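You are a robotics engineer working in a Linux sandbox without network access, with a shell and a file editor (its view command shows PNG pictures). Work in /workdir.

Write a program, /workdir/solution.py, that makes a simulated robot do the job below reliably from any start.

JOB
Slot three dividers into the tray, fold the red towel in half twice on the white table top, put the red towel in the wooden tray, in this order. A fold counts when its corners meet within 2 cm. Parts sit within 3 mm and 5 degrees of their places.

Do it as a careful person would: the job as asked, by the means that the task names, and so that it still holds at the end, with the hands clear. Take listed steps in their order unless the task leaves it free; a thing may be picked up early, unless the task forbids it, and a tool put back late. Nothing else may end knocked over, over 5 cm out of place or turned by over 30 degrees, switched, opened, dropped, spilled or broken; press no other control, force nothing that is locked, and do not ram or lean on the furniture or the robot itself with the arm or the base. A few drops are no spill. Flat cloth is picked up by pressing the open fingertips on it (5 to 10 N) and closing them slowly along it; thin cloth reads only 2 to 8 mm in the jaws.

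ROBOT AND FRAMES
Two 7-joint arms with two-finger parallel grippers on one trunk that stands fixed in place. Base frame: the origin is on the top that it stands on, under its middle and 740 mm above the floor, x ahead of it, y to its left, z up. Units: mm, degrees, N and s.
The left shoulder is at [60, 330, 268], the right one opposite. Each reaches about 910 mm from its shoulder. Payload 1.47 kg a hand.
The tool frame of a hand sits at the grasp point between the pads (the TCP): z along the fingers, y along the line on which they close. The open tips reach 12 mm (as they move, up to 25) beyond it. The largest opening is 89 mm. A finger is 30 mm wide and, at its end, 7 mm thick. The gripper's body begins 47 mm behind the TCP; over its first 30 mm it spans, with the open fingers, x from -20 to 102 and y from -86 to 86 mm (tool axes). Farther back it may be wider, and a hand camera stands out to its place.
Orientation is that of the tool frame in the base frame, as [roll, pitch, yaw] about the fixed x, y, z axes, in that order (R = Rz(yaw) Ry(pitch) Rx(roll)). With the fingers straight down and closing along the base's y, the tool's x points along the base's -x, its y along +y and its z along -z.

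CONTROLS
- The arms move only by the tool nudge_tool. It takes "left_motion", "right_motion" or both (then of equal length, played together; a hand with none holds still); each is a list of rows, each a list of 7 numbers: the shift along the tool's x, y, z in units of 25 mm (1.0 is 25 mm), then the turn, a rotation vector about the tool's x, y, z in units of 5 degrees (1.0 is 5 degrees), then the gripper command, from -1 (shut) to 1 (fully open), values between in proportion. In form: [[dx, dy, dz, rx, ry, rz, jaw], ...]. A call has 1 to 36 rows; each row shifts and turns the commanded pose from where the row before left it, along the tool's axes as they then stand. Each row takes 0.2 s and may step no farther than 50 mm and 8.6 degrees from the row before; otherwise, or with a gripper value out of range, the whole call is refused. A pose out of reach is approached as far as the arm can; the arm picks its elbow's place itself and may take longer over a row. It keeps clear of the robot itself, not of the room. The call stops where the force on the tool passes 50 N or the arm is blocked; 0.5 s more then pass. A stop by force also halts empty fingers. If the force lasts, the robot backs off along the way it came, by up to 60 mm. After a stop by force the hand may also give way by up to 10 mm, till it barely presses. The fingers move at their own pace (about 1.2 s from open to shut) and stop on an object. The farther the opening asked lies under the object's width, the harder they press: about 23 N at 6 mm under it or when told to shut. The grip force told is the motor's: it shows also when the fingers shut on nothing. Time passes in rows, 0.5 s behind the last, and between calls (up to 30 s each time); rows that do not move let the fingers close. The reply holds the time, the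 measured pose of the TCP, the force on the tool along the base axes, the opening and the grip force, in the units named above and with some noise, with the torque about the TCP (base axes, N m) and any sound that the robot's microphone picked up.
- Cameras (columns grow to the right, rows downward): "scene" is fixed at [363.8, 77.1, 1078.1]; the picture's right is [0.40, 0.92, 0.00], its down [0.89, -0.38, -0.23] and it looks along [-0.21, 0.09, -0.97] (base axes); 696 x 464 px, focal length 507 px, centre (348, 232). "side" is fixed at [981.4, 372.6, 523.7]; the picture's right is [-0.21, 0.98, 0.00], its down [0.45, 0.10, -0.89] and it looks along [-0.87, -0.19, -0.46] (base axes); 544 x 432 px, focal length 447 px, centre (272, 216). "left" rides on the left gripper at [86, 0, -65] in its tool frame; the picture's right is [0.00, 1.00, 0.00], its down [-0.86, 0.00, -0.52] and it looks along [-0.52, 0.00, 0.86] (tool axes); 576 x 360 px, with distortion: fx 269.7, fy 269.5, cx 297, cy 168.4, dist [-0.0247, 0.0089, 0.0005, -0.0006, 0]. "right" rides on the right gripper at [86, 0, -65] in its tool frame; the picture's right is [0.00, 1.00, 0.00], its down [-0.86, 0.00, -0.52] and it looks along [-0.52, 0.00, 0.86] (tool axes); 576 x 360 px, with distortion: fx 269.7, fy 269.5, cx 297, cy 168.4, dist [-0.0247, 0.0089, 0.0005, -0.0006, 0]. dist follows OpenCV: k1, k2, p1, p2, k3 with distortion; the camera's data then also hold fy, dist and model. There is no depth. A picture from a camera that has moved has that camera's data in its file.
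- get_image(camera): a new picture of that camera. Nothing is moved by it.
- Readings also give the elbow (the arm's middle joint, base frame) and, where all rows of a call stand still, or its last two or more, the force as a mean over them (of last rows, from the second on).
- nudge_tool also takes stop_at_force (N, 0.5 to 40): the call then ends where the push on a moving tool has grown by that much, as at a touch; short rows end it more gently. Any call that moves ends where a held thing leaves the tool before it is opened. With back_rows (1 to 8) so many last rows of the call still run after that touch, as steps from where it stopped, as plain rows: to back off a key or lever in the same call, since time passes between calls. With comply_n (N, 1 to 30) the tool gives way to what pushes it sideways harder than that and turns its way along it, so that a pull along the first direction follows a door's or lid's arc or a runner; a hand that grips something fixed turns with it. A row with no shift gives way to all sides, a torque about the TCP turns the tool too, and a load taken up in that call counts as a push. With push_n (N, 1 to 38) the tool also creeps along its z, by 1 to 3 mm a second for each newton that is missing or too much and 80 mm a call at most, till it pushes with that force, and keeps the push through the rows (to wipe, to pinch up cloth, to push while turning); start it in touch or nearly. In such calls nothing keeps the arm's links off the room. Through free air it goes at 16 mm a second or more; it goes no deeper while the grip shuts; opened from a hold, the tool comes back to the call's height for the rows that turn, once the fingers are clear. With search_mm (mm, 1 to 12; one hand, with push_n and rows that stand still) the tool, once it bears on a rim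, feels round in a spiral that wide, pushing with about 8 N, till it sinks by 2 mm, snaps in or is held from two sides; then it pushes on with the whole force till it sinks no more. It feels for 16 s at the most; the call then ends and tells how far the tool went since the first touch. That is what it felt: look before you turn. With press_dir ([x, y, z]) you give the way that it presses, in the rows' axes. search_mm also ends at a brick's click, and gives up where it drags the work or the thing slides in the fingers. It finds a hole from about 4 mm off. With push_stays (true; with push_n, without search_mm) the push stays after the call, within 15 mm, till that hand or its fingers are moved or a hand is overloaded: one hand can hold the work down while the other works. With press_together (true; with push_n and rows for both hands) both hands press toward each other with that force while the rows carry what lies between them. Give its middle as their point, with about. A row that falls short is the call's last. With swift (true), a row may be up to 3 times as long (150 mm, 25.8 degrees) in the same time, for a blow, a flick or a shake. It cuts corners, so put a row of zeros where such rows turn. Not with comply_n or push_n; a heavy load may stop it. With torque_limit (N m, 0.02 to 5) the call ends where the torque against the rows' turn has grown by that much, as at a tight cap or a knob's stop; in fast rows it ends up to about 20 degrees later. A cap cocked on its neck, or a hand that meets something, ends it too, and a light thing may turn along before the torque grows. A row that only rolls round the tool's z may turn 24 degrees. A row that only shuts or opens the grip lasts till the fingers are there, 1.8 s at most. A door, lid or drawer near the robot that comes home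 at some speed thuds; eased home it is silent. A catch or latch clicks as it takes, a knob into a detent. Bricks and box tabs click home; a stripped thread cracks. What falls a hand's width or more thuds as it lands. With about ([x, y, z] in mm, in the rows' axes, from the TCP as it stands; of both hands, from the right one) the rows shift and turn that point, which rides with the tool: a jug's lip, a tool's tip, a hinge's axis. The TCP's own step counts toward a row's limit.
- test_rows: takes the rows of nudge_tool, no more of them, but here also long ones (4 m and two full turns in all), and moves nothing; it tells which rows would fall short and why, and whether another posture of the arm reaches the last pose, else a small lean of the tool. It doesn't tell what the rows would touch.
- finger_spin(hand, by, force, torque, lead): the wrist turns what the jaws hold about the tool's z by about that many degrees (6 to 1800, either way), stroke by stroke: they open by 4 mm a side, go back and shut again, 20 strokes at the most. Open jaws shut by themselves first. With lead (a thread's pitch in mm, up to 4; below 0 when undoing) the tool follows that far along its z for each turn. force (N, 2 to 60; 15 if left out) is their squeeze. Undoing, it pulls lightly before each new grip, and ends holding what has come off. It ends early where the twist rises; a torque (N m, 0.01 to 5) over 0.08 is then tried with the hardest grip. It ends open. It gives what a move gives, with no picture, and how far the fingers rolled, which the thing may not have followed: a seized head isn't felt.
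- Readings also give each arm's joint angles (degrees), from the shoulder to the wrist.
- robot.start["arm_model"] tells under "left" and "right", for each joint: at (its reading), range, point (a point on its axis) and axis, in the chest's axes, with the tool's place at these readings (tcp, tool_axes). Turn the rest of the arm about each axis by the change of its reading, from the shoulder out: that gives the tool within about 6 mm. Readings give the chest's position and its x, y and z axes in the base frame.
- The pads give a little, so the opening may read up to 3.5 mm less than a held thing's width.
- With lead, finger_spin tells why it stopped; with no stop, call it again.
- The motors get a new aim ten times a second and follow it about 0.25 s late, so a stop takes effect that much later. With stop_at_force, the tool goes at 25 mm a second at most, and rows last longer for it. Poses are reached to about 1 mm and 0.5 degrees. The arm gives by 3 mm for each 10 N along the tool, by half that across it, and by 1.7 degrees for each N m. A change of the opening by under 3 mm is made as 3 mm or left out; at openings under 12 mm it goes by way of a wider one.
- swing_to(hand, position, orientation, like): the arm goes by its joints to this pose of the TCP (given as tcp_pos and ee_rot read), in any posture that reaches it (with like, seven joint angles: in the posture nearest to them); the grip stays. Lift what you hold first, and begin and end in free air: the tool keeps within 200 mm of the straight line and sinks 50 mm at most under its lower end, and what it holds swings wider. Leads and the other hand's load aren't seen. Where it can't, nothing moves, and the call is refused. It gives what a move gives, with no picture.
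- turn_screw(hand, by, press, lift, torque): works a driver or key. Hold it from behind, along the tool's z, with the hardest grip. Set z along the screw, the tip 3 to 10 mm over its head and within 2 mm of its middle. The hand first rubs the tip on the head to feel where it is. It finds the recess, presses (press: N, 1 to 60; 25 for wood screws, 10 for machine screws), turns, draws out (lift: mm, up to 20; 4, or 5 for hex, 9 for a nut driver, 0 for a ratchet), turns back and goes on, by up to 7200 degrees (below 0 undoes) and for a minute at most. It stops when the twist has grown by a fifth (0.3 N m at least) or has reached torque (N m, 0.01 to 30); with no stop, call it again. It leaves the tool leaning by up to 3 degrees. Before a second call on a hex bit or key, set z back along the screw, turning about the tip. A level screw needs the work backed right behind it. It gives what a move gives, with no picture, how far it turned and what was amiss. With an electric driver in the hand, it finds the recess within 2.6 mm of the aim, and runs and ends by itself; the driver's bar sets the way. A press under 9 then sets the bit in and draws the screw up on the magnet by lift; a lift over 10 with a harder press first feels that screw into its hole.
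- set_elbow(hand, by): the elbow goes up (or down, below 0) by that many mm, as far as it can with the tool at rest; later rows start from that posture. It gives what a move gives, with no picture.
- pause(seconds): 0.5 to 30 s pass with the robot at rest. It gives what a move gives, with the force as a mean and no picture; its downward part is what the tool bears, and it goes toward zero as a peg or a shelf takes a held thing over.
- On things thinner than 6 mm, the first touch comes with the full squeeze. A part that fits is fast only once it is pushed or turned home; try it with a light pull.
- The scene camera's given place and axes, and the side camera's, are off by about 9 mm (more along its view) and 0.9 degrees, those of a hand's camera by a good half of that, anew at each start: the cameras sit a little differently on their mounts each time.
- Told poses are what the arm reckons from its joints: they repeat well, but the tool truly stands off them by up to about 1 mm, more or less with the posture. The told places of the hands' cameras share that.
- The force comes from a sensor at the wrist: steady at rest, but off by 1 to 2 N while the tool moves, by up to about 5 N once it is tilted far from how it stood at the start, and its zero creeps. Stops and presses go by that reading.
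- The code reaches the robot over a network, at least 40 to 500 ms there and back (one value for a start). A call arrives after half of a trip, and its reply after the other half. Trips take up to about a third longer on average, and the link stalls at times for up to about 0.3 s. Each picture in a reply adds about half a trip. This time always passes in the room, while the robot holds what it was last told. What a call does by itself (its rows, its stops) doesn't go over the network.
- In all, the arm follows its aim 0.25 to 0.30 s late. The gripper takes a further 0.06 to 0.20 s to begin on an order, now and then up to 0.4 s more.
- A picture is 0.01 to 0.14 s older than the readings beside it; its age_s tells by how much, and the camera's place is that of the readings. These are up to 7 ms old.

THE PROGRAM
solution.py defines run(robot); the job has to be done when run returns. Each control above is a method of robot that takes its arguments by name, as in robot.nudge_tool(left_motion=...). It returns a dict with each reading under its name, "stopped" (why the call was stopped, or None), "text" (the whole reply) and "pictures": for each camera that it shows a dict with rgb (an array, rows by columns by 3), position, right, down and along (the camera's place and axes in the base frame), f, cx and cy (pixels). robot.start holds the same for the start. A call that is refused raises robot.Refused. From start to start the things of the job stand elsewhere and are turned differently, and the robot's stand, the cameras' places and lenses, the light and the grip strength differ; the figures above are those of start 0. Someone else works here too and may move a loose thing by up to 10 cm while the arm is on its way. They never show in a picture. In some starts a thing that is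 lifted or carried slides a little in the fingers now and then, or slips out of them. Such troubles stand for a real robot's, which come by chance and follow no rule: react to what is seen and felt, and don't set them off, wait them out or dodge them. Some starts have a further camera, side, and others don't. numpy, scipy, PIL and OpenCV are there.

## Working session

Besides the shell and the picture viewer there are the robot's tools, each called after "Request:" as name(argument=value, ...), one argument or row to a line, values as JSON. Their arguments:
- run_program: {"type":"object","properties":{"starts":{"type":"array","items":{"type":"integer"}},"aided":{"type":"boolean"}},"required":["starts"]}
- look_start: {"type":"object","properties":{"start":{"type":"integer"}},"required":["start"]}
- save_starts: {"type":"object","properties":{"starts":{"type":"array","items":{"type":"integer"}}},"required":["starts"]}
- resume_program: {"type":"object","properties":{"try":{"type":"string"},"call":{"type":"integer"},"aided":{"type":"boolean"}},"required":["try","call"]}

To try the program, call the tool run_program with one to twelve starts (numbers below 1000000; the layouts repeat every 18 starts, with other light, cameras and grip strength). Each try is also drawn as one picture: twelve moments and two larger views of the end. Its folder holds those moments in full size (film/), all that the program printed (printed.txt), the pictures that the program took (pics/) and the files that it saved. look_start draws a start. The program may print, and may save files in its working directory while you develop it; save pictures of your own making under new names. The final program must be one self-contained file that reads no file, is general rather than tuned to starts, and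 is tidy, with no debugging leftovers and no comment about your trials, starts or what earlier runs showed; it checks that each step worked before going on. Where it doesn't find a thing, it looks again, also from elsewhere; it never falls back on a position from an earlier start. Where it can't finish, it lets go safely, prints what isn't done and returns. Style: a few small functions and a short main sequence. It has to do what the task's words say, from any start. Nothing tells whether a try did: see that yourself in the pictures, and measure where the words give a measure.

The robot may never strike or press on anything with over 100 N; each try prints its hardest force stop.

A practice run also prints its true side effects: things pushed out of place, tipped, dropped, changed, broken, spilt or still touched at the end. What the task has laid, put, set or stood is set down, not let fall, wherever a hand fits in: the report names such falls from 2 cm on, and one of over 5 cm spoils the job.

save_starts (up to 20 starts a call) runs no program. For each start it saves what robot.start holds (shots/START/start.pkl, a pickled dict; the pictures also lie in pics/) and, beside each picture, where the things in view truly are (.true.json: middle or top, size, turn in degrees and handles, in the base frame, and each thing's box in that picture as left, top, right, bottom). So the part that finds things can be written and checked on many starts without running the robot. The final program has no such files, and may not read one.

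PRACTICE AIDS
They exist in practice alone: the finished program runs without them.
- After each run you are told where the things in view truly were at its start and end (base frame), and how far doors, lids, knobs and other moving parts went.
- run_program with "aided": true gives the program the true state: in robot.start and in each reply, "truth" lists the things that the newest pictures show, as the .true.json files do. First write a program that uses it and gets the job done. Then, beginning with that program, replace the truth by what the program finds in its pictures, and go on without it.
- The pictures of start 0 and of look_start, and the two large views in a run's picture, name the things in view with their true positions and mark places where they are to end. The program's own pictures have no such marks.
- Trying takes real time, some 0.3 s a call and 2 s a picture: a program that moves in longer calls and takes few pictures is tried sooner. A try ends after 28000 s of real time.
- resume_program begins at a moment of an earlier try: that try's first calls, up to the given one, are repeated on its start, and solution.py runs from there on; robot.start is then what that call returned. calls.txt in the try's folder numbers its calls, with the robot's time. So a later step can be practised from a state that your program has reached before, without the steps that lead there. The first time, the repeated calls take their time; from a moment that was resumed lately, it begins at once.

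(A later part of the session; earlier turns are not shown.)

```bash
mkdir -p /workdir/dev && cd /workdir/dev && cat > lib0.py <<'EOF'
import time, pickle, json
import numpy as np, cv2
from scipy.spatial.transform import Rotation as Rot, Slerp
np.set_printoptions(precision=1, suppress=True, linewidth=160)

def down(yaw=0., pitch=0., roll=0.):
    """fingers down; yaw 0: camera on the robot's side; pitch>0 swings the fingers toward the camera side"""
    return (Rot.from_euler('z', yaw, degrees=True) * Rot.from_euler('xyz', [180, 0, 180], degrees=True)
            * Rot.from_euler('y', pitch, degrees=True) * Rot.from_euler('x', roll, degrees=True)).as_matrix()

class Bot:
    def __init__(s, robot):
        s.r = robot; s.last = robot.start
        s.jaw = {h: robot.start[h + '_gripper_width'] for h in ('left', 'right')}
        s.n = 0
    def pose(s, h):
        return np.array(s.last[h + '_tcp_pos'], float), Rot.from_euler('xyz', s.last[h + '_ee_rot'], degrees=True).as_matrix()
    def call(s, name, **kw):
        r = getattr(s.r, name)(**kw)
        if 'left_tcp_pos' in r: s.last = r
        return r
    def rows(s, h, pts, jaws):
        p, R = s.pose(h); out = []
        for (q, Q), j in zip(pts, jaws):
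            out.append([*(R.T @ (q - p) / 25), *(np.degrees(Rot.from_matrix(R.T @ Q).as_rotvec()) / 5), float(np.clip(j / 44.5 - 1, -1, 1))])
            p, R = q, Q
        return [[float(v) for v in r] for r in out]
    def go(s, step=40., turn=8., n=None, jaw=None, **kw):
        goals = {h: kw.pop(h) for h in ('left', 'right') if h in kw}
        N = n or 1; G = {}
        for h, g in goals.items():
            p, R = s.pose(h)
            q = p if g[0] is None else np.array(g[0], float); Q = R if g[1] is None else g[1]
            if len(g) > 2: s.jaw[h] = g[2]
            rv = Rot.from_matrix(R.T @ Q).as_rotvec()
            N = max(N, int(np.ceil(max(np.linalg.norm(q - p) / step, np.degrees(np.linalg.norm(rv)) / turn))))
            G[h] = (p, R, q, rv)
        rows = {h + '_motion': s.rows(h, [(p + (q - p) * k / N, R @ Rot.from_rotvec(rv * k / N).as_matrix()) for k in range(1, N + 1)], [s.jaw[h]] * N) for h, (p, R, q, rv) in G.items()}
        for i in range(0, N, 36):
            r = s.call('nudge_tool', **{k: v[i:i + 36] for k, v in rows.items()}, **kw)
            if r['stopped']: print('STOP', r['stopped']); break
        return r
    def snap(s, cam, tag=''):
        r = s.call('get_image', camera=cam)
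        p = r['pictures'][cam]
        s.n += 1
        pickle.dump({k: v for k, v in r.items()}, open(f'snap_{s.n:03d}_{cam}_{tag}.pkl', 'wb'))
        return p
    def show(s, tag=''):
        L = s.last
        print(tag, 't', L['t'], *[f"| {h} {L[h+'_tcp_pos']} {L[h+'_ee_rot']} F{L[h+'_wrist_force']} w{L[h+'_gripper_width']} q{L[h+'_joint angles']}" for h in ('left', 'right')])
EOF
cat > e1.py <<'EOF'
def run(robot):
    b = Bot(robot)
    t0=time.time()
    import os; print(os.getcwd(), os.listdir('.'), os.path.exists('/workdir/dev'))
    r = b.go(left=([230, 550, 200], down(0, 0)), right=([300, -140, 250], down(0, 0)))
    print(r['text']); print(r.keys(), r['pictures'].keys()); print(time.time()-t0)
    b.snap('left'); b.snap('right'); print(time.time()-t0)
    r = b.go(left=([230, 550, 200], down(0, 25)), right=([300, -140, 200], down(0, 25))); b.show()
    b.snap('left'); b.snap('right')
    r = b.go(left=([160, 560, 110], down(0, 25)), right=([300, 110, 250], down(0, 30))); b.show()
    b.snap('left'); b.snap('right')
    r = b.go(left=([130, 560, 120], down(90, 0)), right=([300, 110, 150], down(0, 30))); b.show()
    b.snap('left'); b.snap('right')
    r = b.call('get_image', camera='scene'); print(r['text']); print(r.get('truth'))
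    print(time.time()-t0)
EOF
cat lib0.py e1.py > ../solution.py
```

```text
(no output)
```

Request:
run_program(
  starts=[0],
  aided=true,
)

```text
start 0: the program ran to its end; ended at 15 s after 13 calls; force stops 0; side effects: none; picture: runs/002_start0/film.png
truly, at the start (base frame, mm): tray divider middle [280.0, -180.0, 30.0], turned 178.0 degrees; tray divider middle [281.0, -140.0, 30.0], turned 178.0 degrees; tray divider middle [282.0, -100.0, 30.0], turned 178.0 degrees; red towel middle [234.0, 113.0, 22.0], its own corners [[336.0, 174.0, 1.0], [249.0, 229.0, 1.0], [83.0, 60.0, 1.0], [291.0, 15.0, 1.0]], 28% lying open; white table top top [100.0, 200.0, 0.0], turned 90.0 degrees; wooden tray top [274.0, 550.0, 6.0], turned 90.0 degrees; wooden tray middle [222.0, 550.0, 20.0], turned 90.0 degrees; slotted block middle [281.0, -140.0, 11.0], turned 178.0 degrees
truly, at the end (base frame, mm): tray divider middle [280.0, -180.0, 30.0], turned 178.0 degrees; tray divider middle [281.0, -140.0, 30.0], turned 178.0 degrees; tray divider middle [282.0, -100.0, 30.0], turned 178.0 degrees; red towel middle [234.0, 113.0, 22.0], its own corners [[336.0, 174.0, 1.0], [249.0, 229.0, 1.0], [83.0, 60.0, 1.0], [291.0, 15.0, 1.0]], 28% lying open; white table top top [100.0, 200.0, 0.0], turned 90.0 degrees; wooden tray top [274.0, 550.0, 6.0], turned 90.0 degrees; wooden tray middle [222.0, 550.0, 20.0], turned 90.0 degrees; slotted block middle [281.0, -140.0, 11.0], turned 178.0 degrees
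_keys(['stopped', 'text', 't', 'left_tcp_pos', 'left_ee_rot', 'left_wrist_force', 'left_wrist_torque', 'left_gripper_width', 'left_grasp_force', 'left_joint angles', 'left_elbow', 'right_tcp_pos', 'right_ee_rot', 'right_wrist_force', 'right_wrist_torque', 'right_gripper_width', 'right_grasp_force', 'right_joint angles', 'right_elbow', "left joints allow a turn about the tool's z of", "right joints allow a turn about the tool's z of", 'chest position', 'chest axes', 'truth', 'pictures']) dict_keys([])
1.5698840618133545
2.8472278118133545
 t 4.7 | left [230.3, 550.4, 200.4] [179.6, -25.1, -179.8] F[-0.4, 0.1, 0.2] w88.8 q[-67.0, -22.9, 25.5, 141.9, -8.2, 77.0, 138.4] | right [300.6, -140.3, 200.6] [180.0, -25.1, -179.9] F[-0.1, 0.0, -0.1] w88.8 q[35.2, -11.9, -5.7, 133.3, 11.1, 80.8, -154.2]
 t 8.5 | left [160.1, 558.3, 109.4] [-179.5, -24.9, 179.7] F[-0.6, 0.1, 0.3] w88.8 q[-70.9, -21.3, 20.4, 158.3, -14.2, 58.4, 136.3] | right [300.6, 110.0, 250.0] [179.8, -29.8, -179.9] F[-0.2, -0.3, 0.3] w88.8 q[45.0, 19.9, 6.6, 88.9, 20.8, 90.6, -131.8]
 t 13.3 | left [130.5, 560.8, 119.3] [179.9, 0.2, -90.2] F[0.0, -0.1, 0.0] w88.8 q[-102.3, -45.7, 33.6, 168.6, 28.6, 55.2, 175.2] | right [299.2, 110.8, 149.7] [-179.7, -29.9, 179.8] F[0.1, -0.1, 0.1] w88.8 q[47.3, 24.9, 4.7, 98.0, 21.5, 77.6, -136.5]
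taken
[{'name': 'tray divider', 'centre': [280.0, -180.0, 30.0], 'size': [198.0, 6.0, 48.0], 'yaw': 178.0, 'tilt': 0, 'foot_top_z': [6.0, 54.0]}, {'name': 'tray divider', 'centre': [281.0, -140.0, 30.0], 'size': [198.0, 6.0, 48.0], 'yaw': 178.0, 'tilt': 0, 'foot_top_z': [6.0, 54.0]}, {'name': 'tray divider', 'centre': [282.0, -100.0, 30.0], 'size': [198.0, 6.0, 48.0], 'yaw': 178.0, 'tilt': 0, 'foot_top_z': [6.0, 54.0]}, {'name': 'red towel', 'centre': [234.0, 113.0, 22.0], 'corners': [[70.0, 68.0, 1.0], [234.0, -25.0, 17.0], [349.0, 187.0, 27.0], [249.0, 229.0, 1.0]], 'top_z': 71.0, 'own_corners': [[336.0, 174.0, 1.0], [249.0, 229.0, 1.0], [83.0, 60.0, 1.0], [291.0, 15.0, 1.0]], 'lies_open': 0.28}, {'name': 'white table top', 'top': [100.0, 200.0, 0.0], 'size': [1280.0, 680.0], 'yaw': 90.0}, {'name': 'wooden tray', 'top': [274.0, 550.0, 6.0], 'size': [200.0, 255.0], 'yaw': 90.0}, {'name': 'wooden tray', 'centre': [222.0, 550.0, 20.0], 'size': [216.0, 376.0, 40.0], 'yaw': 90.0, 'tilt': 0, 'foot_top_z': [0.0, 40.0]}, {'name': 'slotted block', 'centre': [281.0, -140.0, 11.0], 'size': [80.0, 120.0, 22.0], 'yaw': 178.0, 'tilt': 0, 'foot_top_z': [0.0, 22.0]}]
12.980518817901611
```

```bash
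cd /workdir; ls -R runs/002_start0; cat runs/002_start0/printed.txt | head -40; cat runs/002_start0/calls.txt
```

```text
runs/002_start0:
calls.txt
film
film.png
pics
printed.txt
snap_001_left_.pkl
snap_002_right_.pkl
snap_003_left_.pkl
snap_004_right_.pkl
snap_005_left_.pkl
snap_006_right_.pkl
snap_007_left_.pkl
snap_008_right_.pkl
solution.py

runs/002_start0/film:
00_0s.png
01_0s.png
02_5s.png
03_5s.png
04_5s.png
05_13s.png
06_13s.png
07_14s.png
08_14s.png
09_14s.png
10_15s.png
11_15s.png

runs/002_start0/pics:
000_left.json
000_left.png
000_right.json
000_right.png
000_scene.json
000_scene.png
000_side.json
000_side.png
002_left.json
002_left.png
003_right.json
003_right.png
005_left.json
005_left.png
006_right.json
006_right.png
009_left.json
009_left.png
010_right.json
010_right.png
013_left.json
013_left.png
014_right.json
014_right.png
015_scene.json
015_scene.png
/workdir/runs/002_start0 ['.link', 'solution.py', 'printed.txt', 'pics'] True
t: 2.3
left_tcp_pos: [229.6, 549.4, 199.6]
left_ee_rot: [-179.9, 0.1, 180.0]
left_wrist_force: [-0.2, 0.0, 0.1]
left_wrist_torque: [0.01, -0.03, 0.0]
left_gripper_width: 88.8
left_grasp_force: 0.0
left_joint angles: [-63.3, -38.6, 9.9, 154.6, 7.0, 63.8, 121.4]
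left_elbow: [3.9, 199.0, 529.1]
right_tcp_pos: [300.0, -139.8, 249.8]
right_ee_rot: [179.9, 0.1, 180.0]
right_wrist_force: [0.1, -0.1, 0.0]
right_wrist_torque: [0.01, 0.01, 0.0]
right_gripper_width: 88.8
right_grasp_force: 0.0
right_joint angles: [34.9, -33.6, 2.9, 143.7, 1.7, 69.8, -143.3]
right_elbow: [-39.1, -396.0, 541.1]
left joints allow a turn about the tool's z of: [360.0, -120.0]
right joints allow a turn about the tool's z of: [360.0, -110.0]
chest position: [0.0, -0.0, 267.9]
chest axes: [[1.0, 0.0, 0.0], [0.0, 1.0, 0.0], [0.0, 0.0, 1.0]]
dict_keys(['stopped', 'text', 't', 'left_tcp_pos', 'left_ee_rot', 'left_wrist_force', 'left_wrist_torque', 'left_gripper_width', 'left_grasp_force', 'left_joint angles', 'left_elbow', 'right_tcp_pos', 'right_ee_rot', 'right_wrist_force', 'right_wrist_torque', 'right_gripper_width', 'right_grasp_force', 'right_joint angles', 'right_elbow', "left joints allow a turn about the tool's z of", "right joints allow a turn about the tool's z of", 'chest position', 'chest axes', 'truth', 'pictures']) dict_keys([])
1.5698840618133545
2.8472278118133545
 t 4.7 | left [230.3, 550.4, 200.4] [179.6, -25.1, -179.8] F[-0.4, 0.1, 0.2] w88.8 q[-67.0, -22.9, 25.5, 141.9, -8.2, 77.0, 138.4] | right [300.6, -140.3, 200.6] [180.0, -25.1, -179.9] F[-0.1, 0.0, -0.1] w88.8 q[35.2, -11.9, -5.7, 133.3, 11.1, 80.8, -154.2]
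 t 8.5 | left [160.1, 558.3, 109.4] [-179.5, -24.9, 179.7] F[-0.6, 0.1, 0.3] w88.8 q[-70.9, -21.3, 20.4, 158.3, -14.2, 58.4, 136.3] | right [300.6, 110.0, 250.0] [179.8, -29.8, -179.9] F[-0.2, -0.3, 0.3] w88.8 q[45.0, 19.9, 6.6, 88.9, 20.8, 90.6, -131.8]
 t 13.3 | left [130.5, 560.8, 119.3] [179.9, 0.2, -90.2] F[0.0, -0.1, 0.0] w88.8 q[-102.3, -45.7, 33.6, 168.6, 28.6, 55.2, 175.2] | right [299.2, 110.8, 149.7] [-179.7, -29.9, 179.8] F[0.1, -0.1, 0.1] w88.8 q[47.3, 24.9, 4.7, 98.0, 21.5, 77.6, -136.5]
taken
[{'name': 'tray divider', 'centre': [280.0, -180.0, 30.0], 'size': [198.0, 6.0, 48.0], 'yaw': 178.0, 'tilt': 0, 'foot_top_z': [6.0, 54.0]}, {'name': 'tray divider', 'centre': [281.0, -140.0, 30.0], 'size': [198.0, 6.0, 48.0], 'yaw': 178.0, 'tilt': 0, 'foot_top_z': [6.0, 54.0]}, {'name': 'tray divider', 'centre': [282.0, -100.0, 30.0], 'size': [198.0, 6.0, 48.0], 'yaw': 178.0, 'tilt': 0, 'foot_top_z': [6.0, 54.0]}, {'name': 'red towel', 'centre': [234.0, 113.0, 22.0], 'corners': [[70.0, 68.0, 1.0], [234.0, -25.0, 17.0], [349.0, 187.0, 27.0], [249.0, 229.0, 1.0]], 'top_z': 71.0, 'own_corners': [[336.0, 174.0, 1.0], [249.0, 229.0, 1.0], [83.0, 60.0, 1.0], [291.0, 15.0, 1.0]], 'lies_open': 0.28}, {'name': 'white table top', 'top': [100.0, 200.0, 0.0], 'size': [1280.0, 680.0], 'yaw': 90.0}, {'name': 'wooden tray', 'top': [274.0, 550.0, 6.0], 'size': [200.0, 255.0], 'yaw': 90.0}, {'name': 'wooden tray', 'centre': [222.0, 550.0, 20.0], 'size': [216.0, 376.0, 40.0], 'yaw': 90.0, 'tilt': 0, 'foot_top_z': [0.0, 40.0]}, {'name': 'slotted block', 'centre': [281.0, -140.0, 11.0], 'size': [80.0, 120.0, 22.0], 'yaw': 178.0, 'tilt': 0, 'foot_top_z': [0.0, 22.0]}]
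12.980518817901611
1 2.3 s nudge_tool
2 2.5 s get_image
3 2.9 s get_image
4 4.7 s nudge_tool
5 4.9 s get_image
6 5.3 s get_image
7 8.5 s nudge_tool
8 8.7 s get_image
9 9.1 s get_image
10 13.3 s nudge_tool
11 13.5 s get_image
12 13.9 s get_image
13 14.3 s get_image
```

View /workdir/runs/002_start0/film.png

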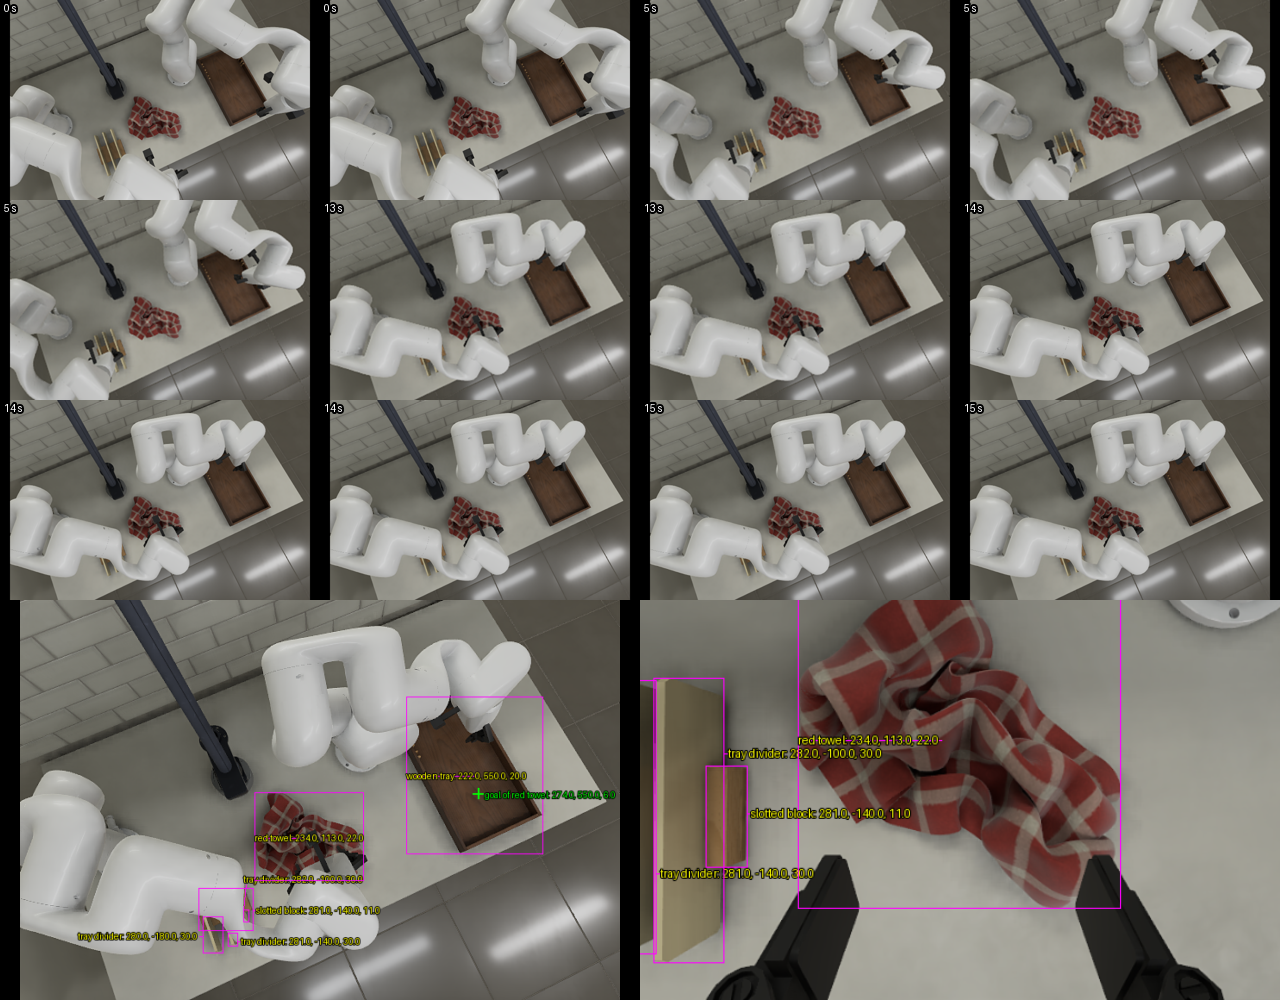

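```bash
cd /workdir; cat > dev/mont.py <<'EOF'
import sys, cv2, numpy as np, os
def mont(files, out, cols=2, scale=1.0, labels=None):
    ims=[]
    for i,f in enumerate(files):
        im=cv2.imread(f) if isinstance(f,str) else f.copy()
        if scale!=1: im=cv2.resize(im,None,fx=scale,fy=scale,interpolation=cv2.INTER_CUBIC if scale>1 else cv2.INTER_AREA)
        lab=labels[i] if labels else (os.path.basename(f) if isinstance(f,str) else str(i))
        cv2.putText(im,lab,(5,16),0,.5,(0,255,255),1)
        ims.append(im)
    H=max(i.shape[0] for i in ims);W=max(i.shape[1] for i in ims)
    rows=(len(ims)+cols-1)//cols
    M=np.zeros((rows*H,cols*W,3),np.uint8)
    for k,i in enumerate(ims): M[k//cols*H:k//cols*H+i.shape[0],k%cols*W:k%cols*W+i.shape[1]]=i
    cv2.imwrite(out,M)
if __name__=='__main__':
    mont(sys.argv[4:],sys.argv[1],int(sys.argv[2]),float(sys.argv[3]))
EOF
cd runs/002_start0/pics; python3 /workdir/dev/mont.py /workdir/view/a.png 2 1.4 005_left.png 006_right.png 009_left.png 010_right.png 013_left.png 014_right.png
```

```text
(no output)
```

View /workdir/view/a.png

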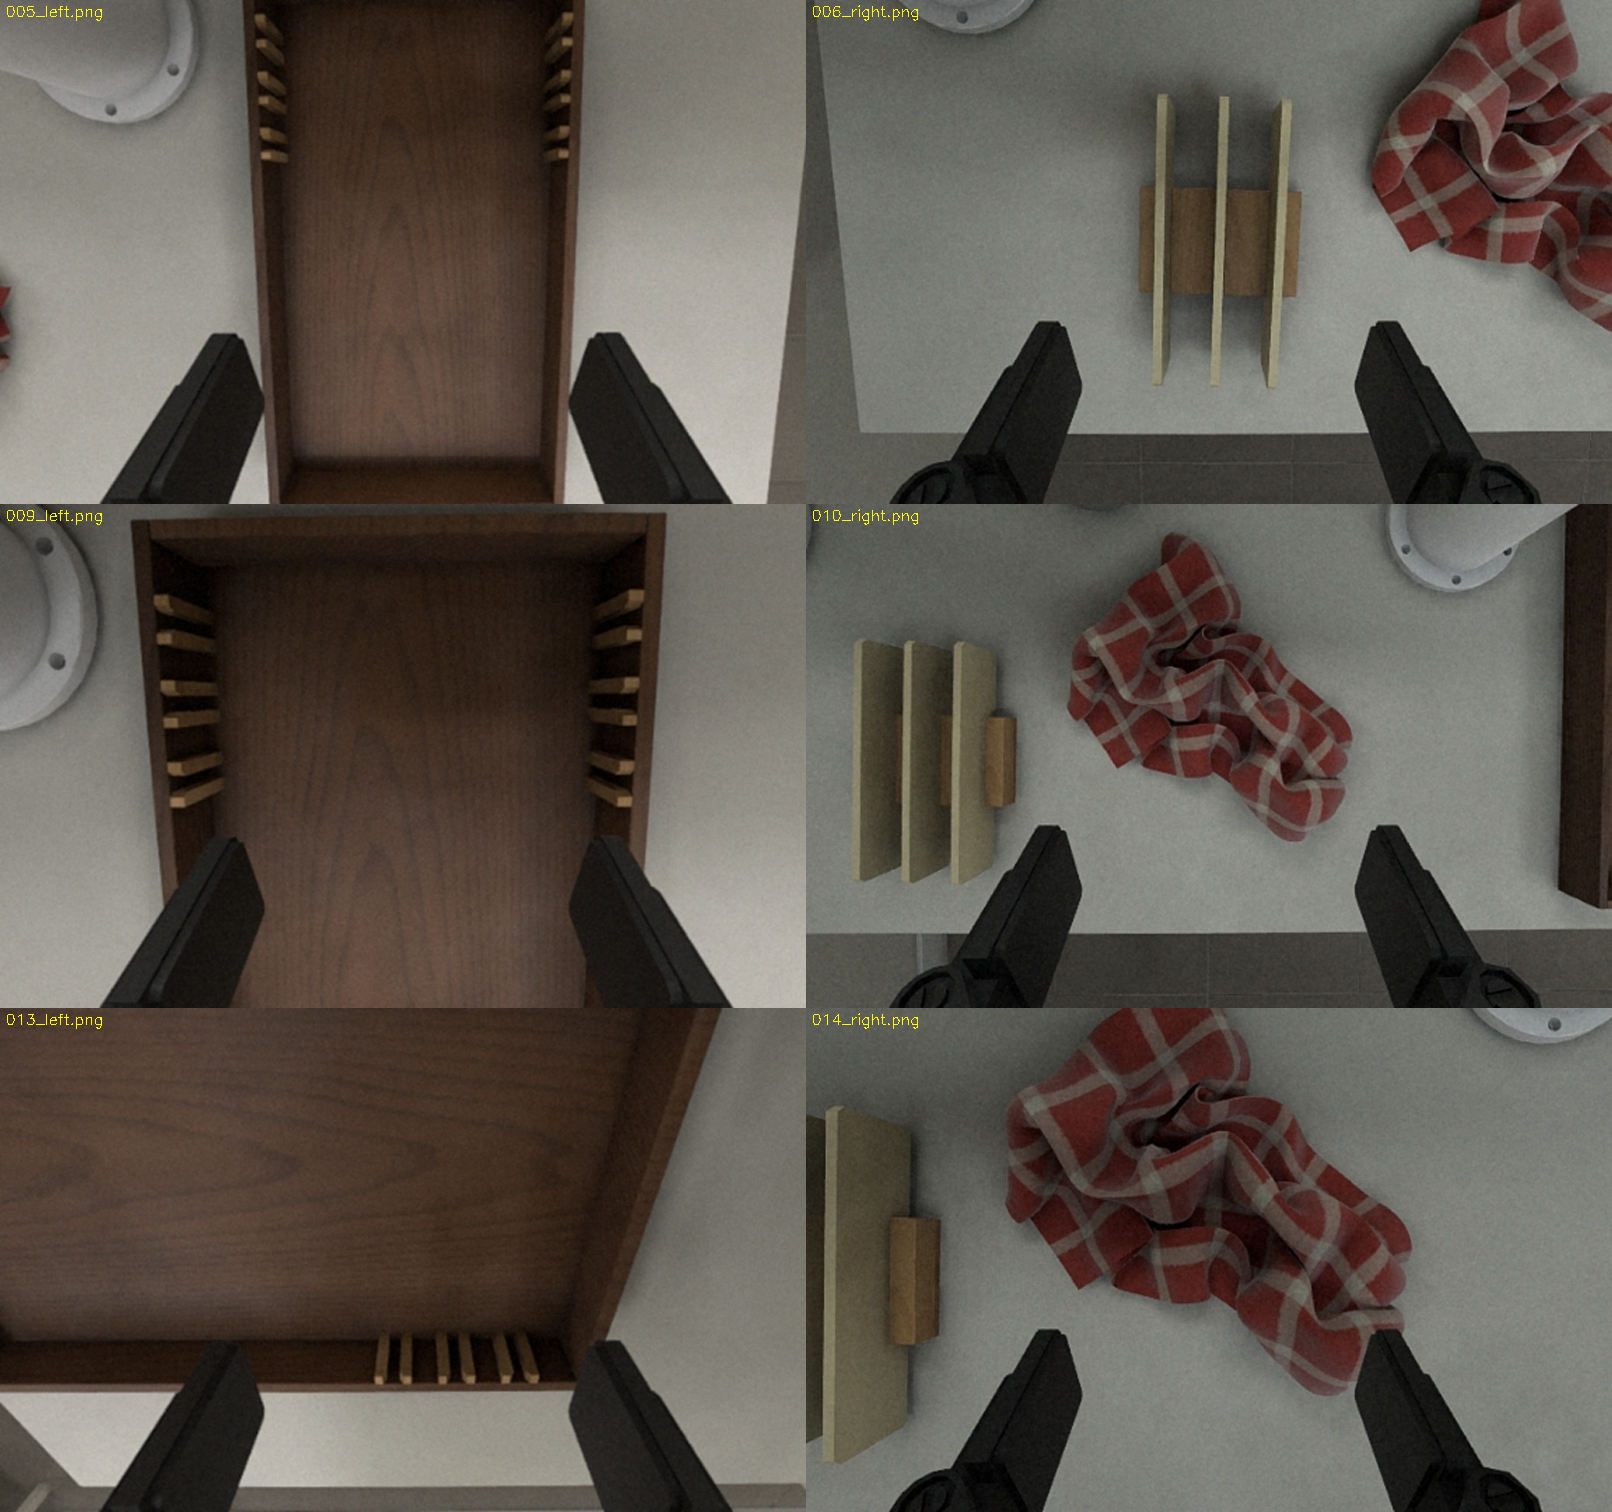

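```bash
cd /workdir; cat > dev/geo.py <<'EOF'
import numpy as np, cv2, pickle, json, glob
np.set_printoptions(precision=1, suppress=True, linewidth=160)
def K(p): return np.array([[p['f'],0,p['cx']],[0,p.get('fy',p['f']),p['cy']],[0,0,1.]])
def RT(p): return np.array([p['right'],p['down'],p['along']],float), np.array(p['position'],float)
def proj(p,X):
    R,c=RT(p); X=np.asarray(X,float); Y=(X-c)@R.T
    x=Y[...,0]/Y[...,2]; y=Y[...,1]/Y[...,2]
    k1,k2,p1,p2,k3=p.get('dist',np.zeros(5)); r2=np.minimum(x*x+y*y,4); g=1+r2*(k1+r2*(k2+r2*k3))
    xd=x*g+2*p1*x*y+p2*(r2+2*x*x); yd=y*g+p1*(r2+2*y*y)+2*p2*x*y
    return np.stack([p['f']*xd+p['cx'],p.get('fy',p['f'])*yd+p['cy']],-1)
def ray(p,uv):
    R,c=RT(p); uv=np.asarray(uv,float).reshape(-1,1,2)
    n=cv2.undistortPoints(uv,K(p),np.array(p.get('dist',np.zeros(5)),float)).reshape(-1,2)
    return np.c_[n,np.ones(len(n))]@R
def hit(p,uv,z):
    d=ray(p,uv); c=RT(p)[1]; return c+d*((z-c[2])/d[:,2])[:,None]
def ortho(p,x0,x1,y0,y1,z,res=1.):
    xs=np.arange(x0,x1,res); ys=np.arange(y0,y1,res)
    X=np.stack(np.broadcast_arrays(xs[:,None],ys[None,:],np.array(float(z))),-1)
    uv=proj(p,X).astype(np.float32)
    return cv2.remap(np.ascontiguousarray(p['rgb'][:,:,::-1]),uv[...,0],uv[...,1],cv2.INTER_LINEAR)
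def loadpic(path):
    p=json.load(open(path[:-4]+'.json')); p['rgb']=cv2.imread(path)[:,:,::-1].copy(); return p
EOF
cd dev; python3 -c "
from geo import *
p=loadpic('../runs/002_start0/pics/009_left.png')
o=ortho(p,20,180,430,670,40,.2)
for x in range(20,180,10): cv2.putText(o,str(x),(500,(x-20)*5+4),0,.4,(0,255,255)); cv2.line(o,(0,(x-20)*5),(40,(x-20)*5),(0,255,255)); cv2.line(o,(1160,(x-20)*5),(1200,(x-20)*5),(0,255,255))
for y in range(430,670,10): cv2.putText(o,str(y),((y-430)*5-10,30),0,.4,(0,255,255)); cv2.line(o,((y-430)*5,0),((y-430)*5,15),(0,255,255))
cv2.imwrite('../view/a.png',o)
# floor-wall line
p=loadpic('../shots/0/pics/000_right.png'); print(hit(p,[[118,72],[170,225]],-740))
p=loadpic('../shots/12/pics/000_scene.png'); print(hit(p,[[88,350],[82,450]],-740))
p=loadpic('../shots/1/pics/000_scene.png'); print(hit(p,[[10,66],[270,60]],-740))
p=loadpic('../shots/11/pics/000_scene.png'); print(hit(p,[[10,68],[280,90]],-740))
"
```

```text
[[ 604.3 -698.4 -740. ]
 [1449.3 -689.4 -740. ]]
[[-137.7  676.9 -740. ]
 [-448.7  672.6 -740. ]]
[[-1468.5   731.7  -740. ]
 [ -213.1   726.9  -740. ]]
[[-1681.4   649.7  -740. ]
 [ -293.1   656.   -740. ]]
```

View /workdir/view/a.png

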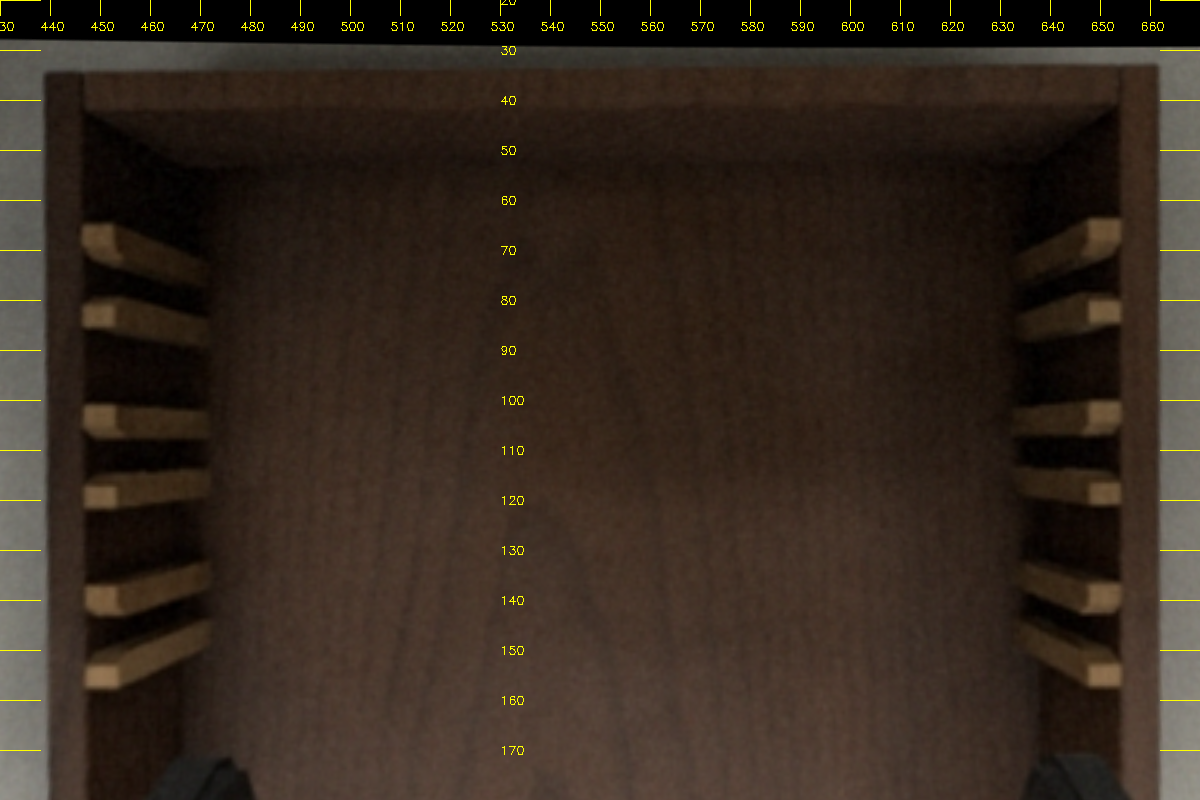

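```bash
cd /workdir/dev && cat >> lib0.py <<'EOF'
    def towel(s):
        for t in s.last.get('truth', []):
            if t['name'] == 'red towel': return t
    def tw(s, tag=''):
        t = s.towel()
        print(tag, 't', s.last['t'], t and (t['own_corners'], t['lies_open'], t['top_z']))
    def pinch(s, h, xy, R, w=36, f=6):
        s.go(**{h: ([xy[0], xy[1], 110], R, w)})
        s.go(**{h: ([xy[0], xy[1], 40], R, w)})
        r = s.go(**{h: ([xy[0], xy[1], 10], R, w)}, step=3, stop_at_force=4); s.show('touch')
        rows = [[0, 0, 0, 0, 0, 0, float(j / 44.5 - 1)] for j in [w, w, *np.linspace(w, 0, 8), 0, 0]]
        r = s.call('nudge_tool', **{h + '_motion': rows}, push_n=f); s.jaw[h] = 0; s.show('pinched'); print(r['stopped'])
EOF
cat > e2.py <<'EOF'
def run(robot):
    b = Bot(robot)
    b.tw()
    c = np.array(b.towel()['own_corners'][2]); m = np.array(b.towel()['centre'])
    d = (m - c)[:2]; d /= np.linalg.norm(d)
    b.go(left=([330, -60, 200], down(0, 25)), right=([300, -450, 250], down(0)))
    b.snap('left')
    b.pinch('left', c[:2] + d * 20, down(0))
    b.snap('left'); b.tw()
    b.go(left=([330, -70, 100], down(0)), step=15); b.snap('left'); b.tw(); b.show()
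    b.go(left=([300, -70, 350], down(0)), step=25); b.snap('left'); b.tw(); b.snap('side')
    b.go(left=([300, -70, 620], down(0)), step=25); b.snap('left'); b.tw(); b.snap('side'); b.show()
    b.call('pause', seconds=2); b.snap('side'); b.tw()
    b.go(right=([300, -380, 300], down(90, -40))); b.snap('right'); b.show(); b.tw()
EOF
cat lib0.py e2.py > ../solution.py
```

```text
(no output)
```

Request:
run_program(
  starts=[7],
  aided=true,
)

```text
start 7: the program ran to its end; ended at 26 s after 19 calls; force stops 0; side effects: lt towel is still touched; picture: runs/003_start7/film.png
truly, at the start (base frame, mm): tray divider middle [302.0, 274.0, 30.0], turned -35.0 degrees; tray divider middle [279.0, 242.0, 30.0], turned -35.0 degrees; tray divider middle [256.0, 209.0, 30.0], turned -35.0 degrees; red towel middle [226.0, -143.0, 21.0], its own corners [[142.0, -225.0, 3.0], [247.0, -241.0, 1.0], [345.0, -54.0, 1.0], [189.0, 11.0, 1.0]], 26% lying open; white table top top [300.0, -200.0, 0.0], turned -90.0 degrees; wooden tray top [126.0, -550.0, 6.0], turned -90.0 degrees; wooden tray middle [178.0, -550.0, 20.0], turned -90.0 degrees
truly, at the end (base frame, mm): tray divider middle [302.0, 274.0, 30.0], turned -35.0 degrees; tray divider middle [279.0, 242.0, 30.0], turned -35.0 degrees; tray divider middle [256.0, 209.0, 30.0], turned -35.0 degrees; red towel middle [263.0, -77.0, 326.0], its own corners [[208.0, -121.0, 98.0], [246.0, -75.0, 134.0], [354.0, -61.0, 485.0], [201.0, -56.0, 348.0]], 10% lying open; white table top top [300.0, -200.0, 0.0], turned -90.0 degrees; wooden tray top [126.0, -550.0, 6.0], turned -90.0 degrees; wooden tray middle [178.0, -550.0, 20.0], turned -90.0 degrees
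 t 0.0 ([[142.0, -225.0, 3.0], [247.0, -241.0, 1.0], [345.0, -54.0, 1.0], [189.0, 11.0, 1.0]], 0.26, 68.0)
STOP stopped in row 7 (left hand): the force on the tool changed by as much as was asked; the commanded pose now lies on the row's line, as far along as the tool got
touch t 6.6 | left [329.8, -66.6, 27.3] [180.0, 0.1, 179.8] F[-0.1, 0.4, 1.3] w35.5 q[40.9, 22.0, 14.7, 126.3, -10.2, 32.7, -117.1] | right [300.4, -449.8, 249.3] [-180.0, 0.0, -180.0] F[0.5, 0.3, 0.1] w88.7 q[-52.6, -45.3, 20.3, 148.4, 14.8, 75.6, 138.3]
pinched t 11.3 | left [330.0, -67.6, 26.9] [-179.8, 0.3, 179.7] F[-1.0, 0.3, 7.5] w3.2 q[40.9, 22.0, 14.7, 126.4, -10.6, 32.3, -116.8] | right [300.4, -449.8, 249.3] [-180.0, 0.0, -180.0] F[0.5, 0.4, 0.1] w88.7 q[-52.6, -45.3, 20.3, 148.4, 14.8, 75.6, 138.3]
None
 t 11.3 ([[142.0, -225.0, 3.0], [247.0, -241.0, 1.0], [350.0, -49.0, 1.0], [189.0, 12.0, 1.0]], 0.25, 68.0)
 t 13.2 ([[142.0, -225.0, 3.0], [247.0, -241.0, 1.0], [380.0, -50.0, 43.0], [189.0, 22.0, 1.0]], 0.28, 103.0)
 t 13.2 | left [329.4, -68.4, 96.5] [179.8, -0.1, -179.8] F[0.2, -0.1, -0.4] w3.2 q[38.7, 13.5, 17.7, 124.3, -6.0, 43.3, -119.5] | right [300.5, -449.8, 249.3] [-180.0, 0.0, -180.0] F[0.4, 0.4, 0.1] w88.7 q[-52.6, -45.3, 20.3, 148.4, 14.8, 75.6, 138.3]
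 t 16.2 ([[125.0, -175.0, 9.0], [316.0, -171.0, 1.0], [359.0, -75.0, 298.0], [208.0, -10.0, 168.0]], 0.19, 356.0)
 t 19.1 ([[204.0, -101.0, 97.0], [261.0, -66.0, 133.0], [357.0, -64.0, 486.0], [204.0, -47.0, 348.0]], 0.11, 544.0)
 t 19.1 | left [299.3, -70.1, 538.7] [179.9, 0.0, 179.9] F[-0.2, 0.0, -0.6] w3.2 q[53.6, 28.1, 18.4, 21.3, -11.4, 131.4, -117.7] | right [300.3, -450.0, 249.3] [-180.0, 0.0, -180.0] F[0.4, 0.5, 0.1] w88.7 q[-52.6, -45.3, 20.3, 148.4, 14.8, 75.6, 138.3]
 t 22.1 ([[216.0, -131.0, 98.0], [246.0, -82.0, 134.0], [355.0, -64.0, 485.0], [199.0, -63.0, 348.0]], 0.1, 544.0)
 t 25.6 | left [299.5, -70.0, 538.6] [179.9, -0.1, 179.9] F[0.0, 0.0, -0.4] w3.2 q[53.7, 28.3, 18.4, 21.1, -11.5, 131.5, -117.8] | right [299.6, -380.0, 300.3] [-179.7, 40.2, -89.8] F[-1.1, -0.5, -0.3] w88.7 q[-23.4, -31.4, -15.1, 137.6, 24.5, 96.9, 52.9]
 t 25.6 ([[210.0, -123.0, 98.0], [246.0, -76.0, 134.0], [354.0, -61.0, 485.0], [201.0, -56.0, 348.0]], 0.1, 544.0)
```

```bash
cd /workdir; R=$(ls -d runs/* | tail -1); cat $R/printed.txt; ls $R/pics/*.png; python3 dev/mont.py view/a.png 3 1 $(ls $R/pics/*.png | grep -v 000_)
```

```text
 t 0.0 ([[142.0, -225.0, 3.0], [247.0, -241.0, 1.0], [345.0, -54.0, 1.0], [189.0, 11.0, 1.0]], 0.26, 68.0)
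STOP stopped in row 7 (left hand): the force on the tool changed by as much as was asked; the commanded pose now lies on the row's line, as far along as the tool got
touch t 6.6 | left [329.8, -66.6, 27.3] [180.0, 0.1, 179.8] F[-0.1, 0.4, 1.3] w35.5 q[40.9, 22.0, 14.7, 126.3, -10.2, 32.7, -117.1] | right [300.4, -449.8, 249.3] [-180.0, 0.0, -180.0] F[0.5, 0.3, 0.1] w88.7 q[-52.6, -45.3, 20.3, 148.4, 14.8, 75.6, 138.3]
pinched t 11.3 | left [330.0, -67.6, 26.9] [-179.8, 0.3, 179.7] F[-1.0, 0.3, 7.5] w3.2 q[40.9, 22.0, 14.7, 126.4, -10.6, 32.3, -116.8] | right [300.4, -449.8, 249.3] [-180.0, 0.0, -180.0] F[0.5, 0.4, 0.1] w88.7 q[-52.6, -45.3, 20.3, 148.4, 14.8, 75.6, 138.3]
None
 t 11.3 ([[142.0, -225.0, 3.0], [247.0, -241.0, 1.0], [350.0, -49.0, 1.0], [189.0, 12.0, 1.0]], 0.25, 68.0)
 t 13.2 ([[142.0, -225.0, 3.0], [247.0, -241.0, 1.0], [380.0, -50.0, 43.0], [189.0, 22.0, 1.0]], 0.28, 103.0)
 t 13.2 | left [329.4, -68.4, 96.5] [179.8, -0.1, -179.8] F[0.2, -0.1, -0.4] w3.2 q[38.7, 13.5, 17.7, 124.3, -6.0, 43.3, -119.5] | right [300.5, -449.8, 249.3] [-180.0, 0.0, -180.0] F[0.4, 0.4, 0.1] w88.7 q[-52.6, -45.3, 20.3, 148.4, 14.8, 75.6, 138.3]
 t 16.2 ([[125.0, -175.0, 9.0], [316.0, -171.0, 1.0], [359.0, -75.0, 298.0], [208.0, -10.0, 168.0]], 0.19, 356.0)
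 t 19.1 ([[204.0, -101.0, 97.0], [261.0, -66.0, 133.0], [357.0, -64.0, 486.0], [204.0, -47.0, 348.0]], 0.11, 544.0)
 t 19.1 | left [299.3, -70.1, 538.7] [179.9, 0.0, 179.9] F[-0.2, 0.0, -0.6] w3.2 q[53.6, 28.1, 18.4, 21.3, -11.4, 131.4, -117.7] | right [300.3, -450.0, 249.3] [-180.0, 0.0, -180.0] F[0.4, 0.5, 0.1] w88.7 q[-52.6, -45.3, 20.3, 148.4, 14.8, 75.6, 138.3]
 t 22.1 ([[216.0, -131.0, 98.0], [246.0, -82.0, 134.0], [355.0, -64.0, 485.0], [199.0, -63.0, 348.0]], 0.1, 544.0)
 t 25.6 | left [299.5, -70.0, 538.6] [179.9, -0.1, 179.9] F[0.0, 0.0, -0.4] w3.2 q[53.7, 28.3, 18.4, 21.1, -11.5, 131.5, -117.8] | right [299.6, -380.0, 300.3] [-179.7, 40.2, -89.8] F[-1.1, -0.5, -0.3] w88.7 q[-23.4, -31.4, -15.1, 137.6, 24.5, 96.9, 52.9]
 t 25.6 ([[210.0, -123.0, 98.0], [246.0, -76.0, 134.0], [354.0, -61.0, 485.0], [201.0, -56.0, 348.0]], 0.1, 544.0)
runs/003_start7/pics/000_left.png
runs/003_start7/pics/000_right.png
runs/003_start7/pics/000_scene.png
runs/003_start7/pics/000_side.png
runs/003_start7/pics/002_left.png
runs/003_start7/pics/008_left.png
runs/003_start7/pics/011_left.png
runs/003_start7/pics/013_left.png
runs/003_start7/pics/014_side.png
runs/003_start7/pics/017_left.png
runs/003_start7/pics/018_side.png
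runs/003_start7/pics/020_side.png
runs/003_start7/pics/023_right.png
```

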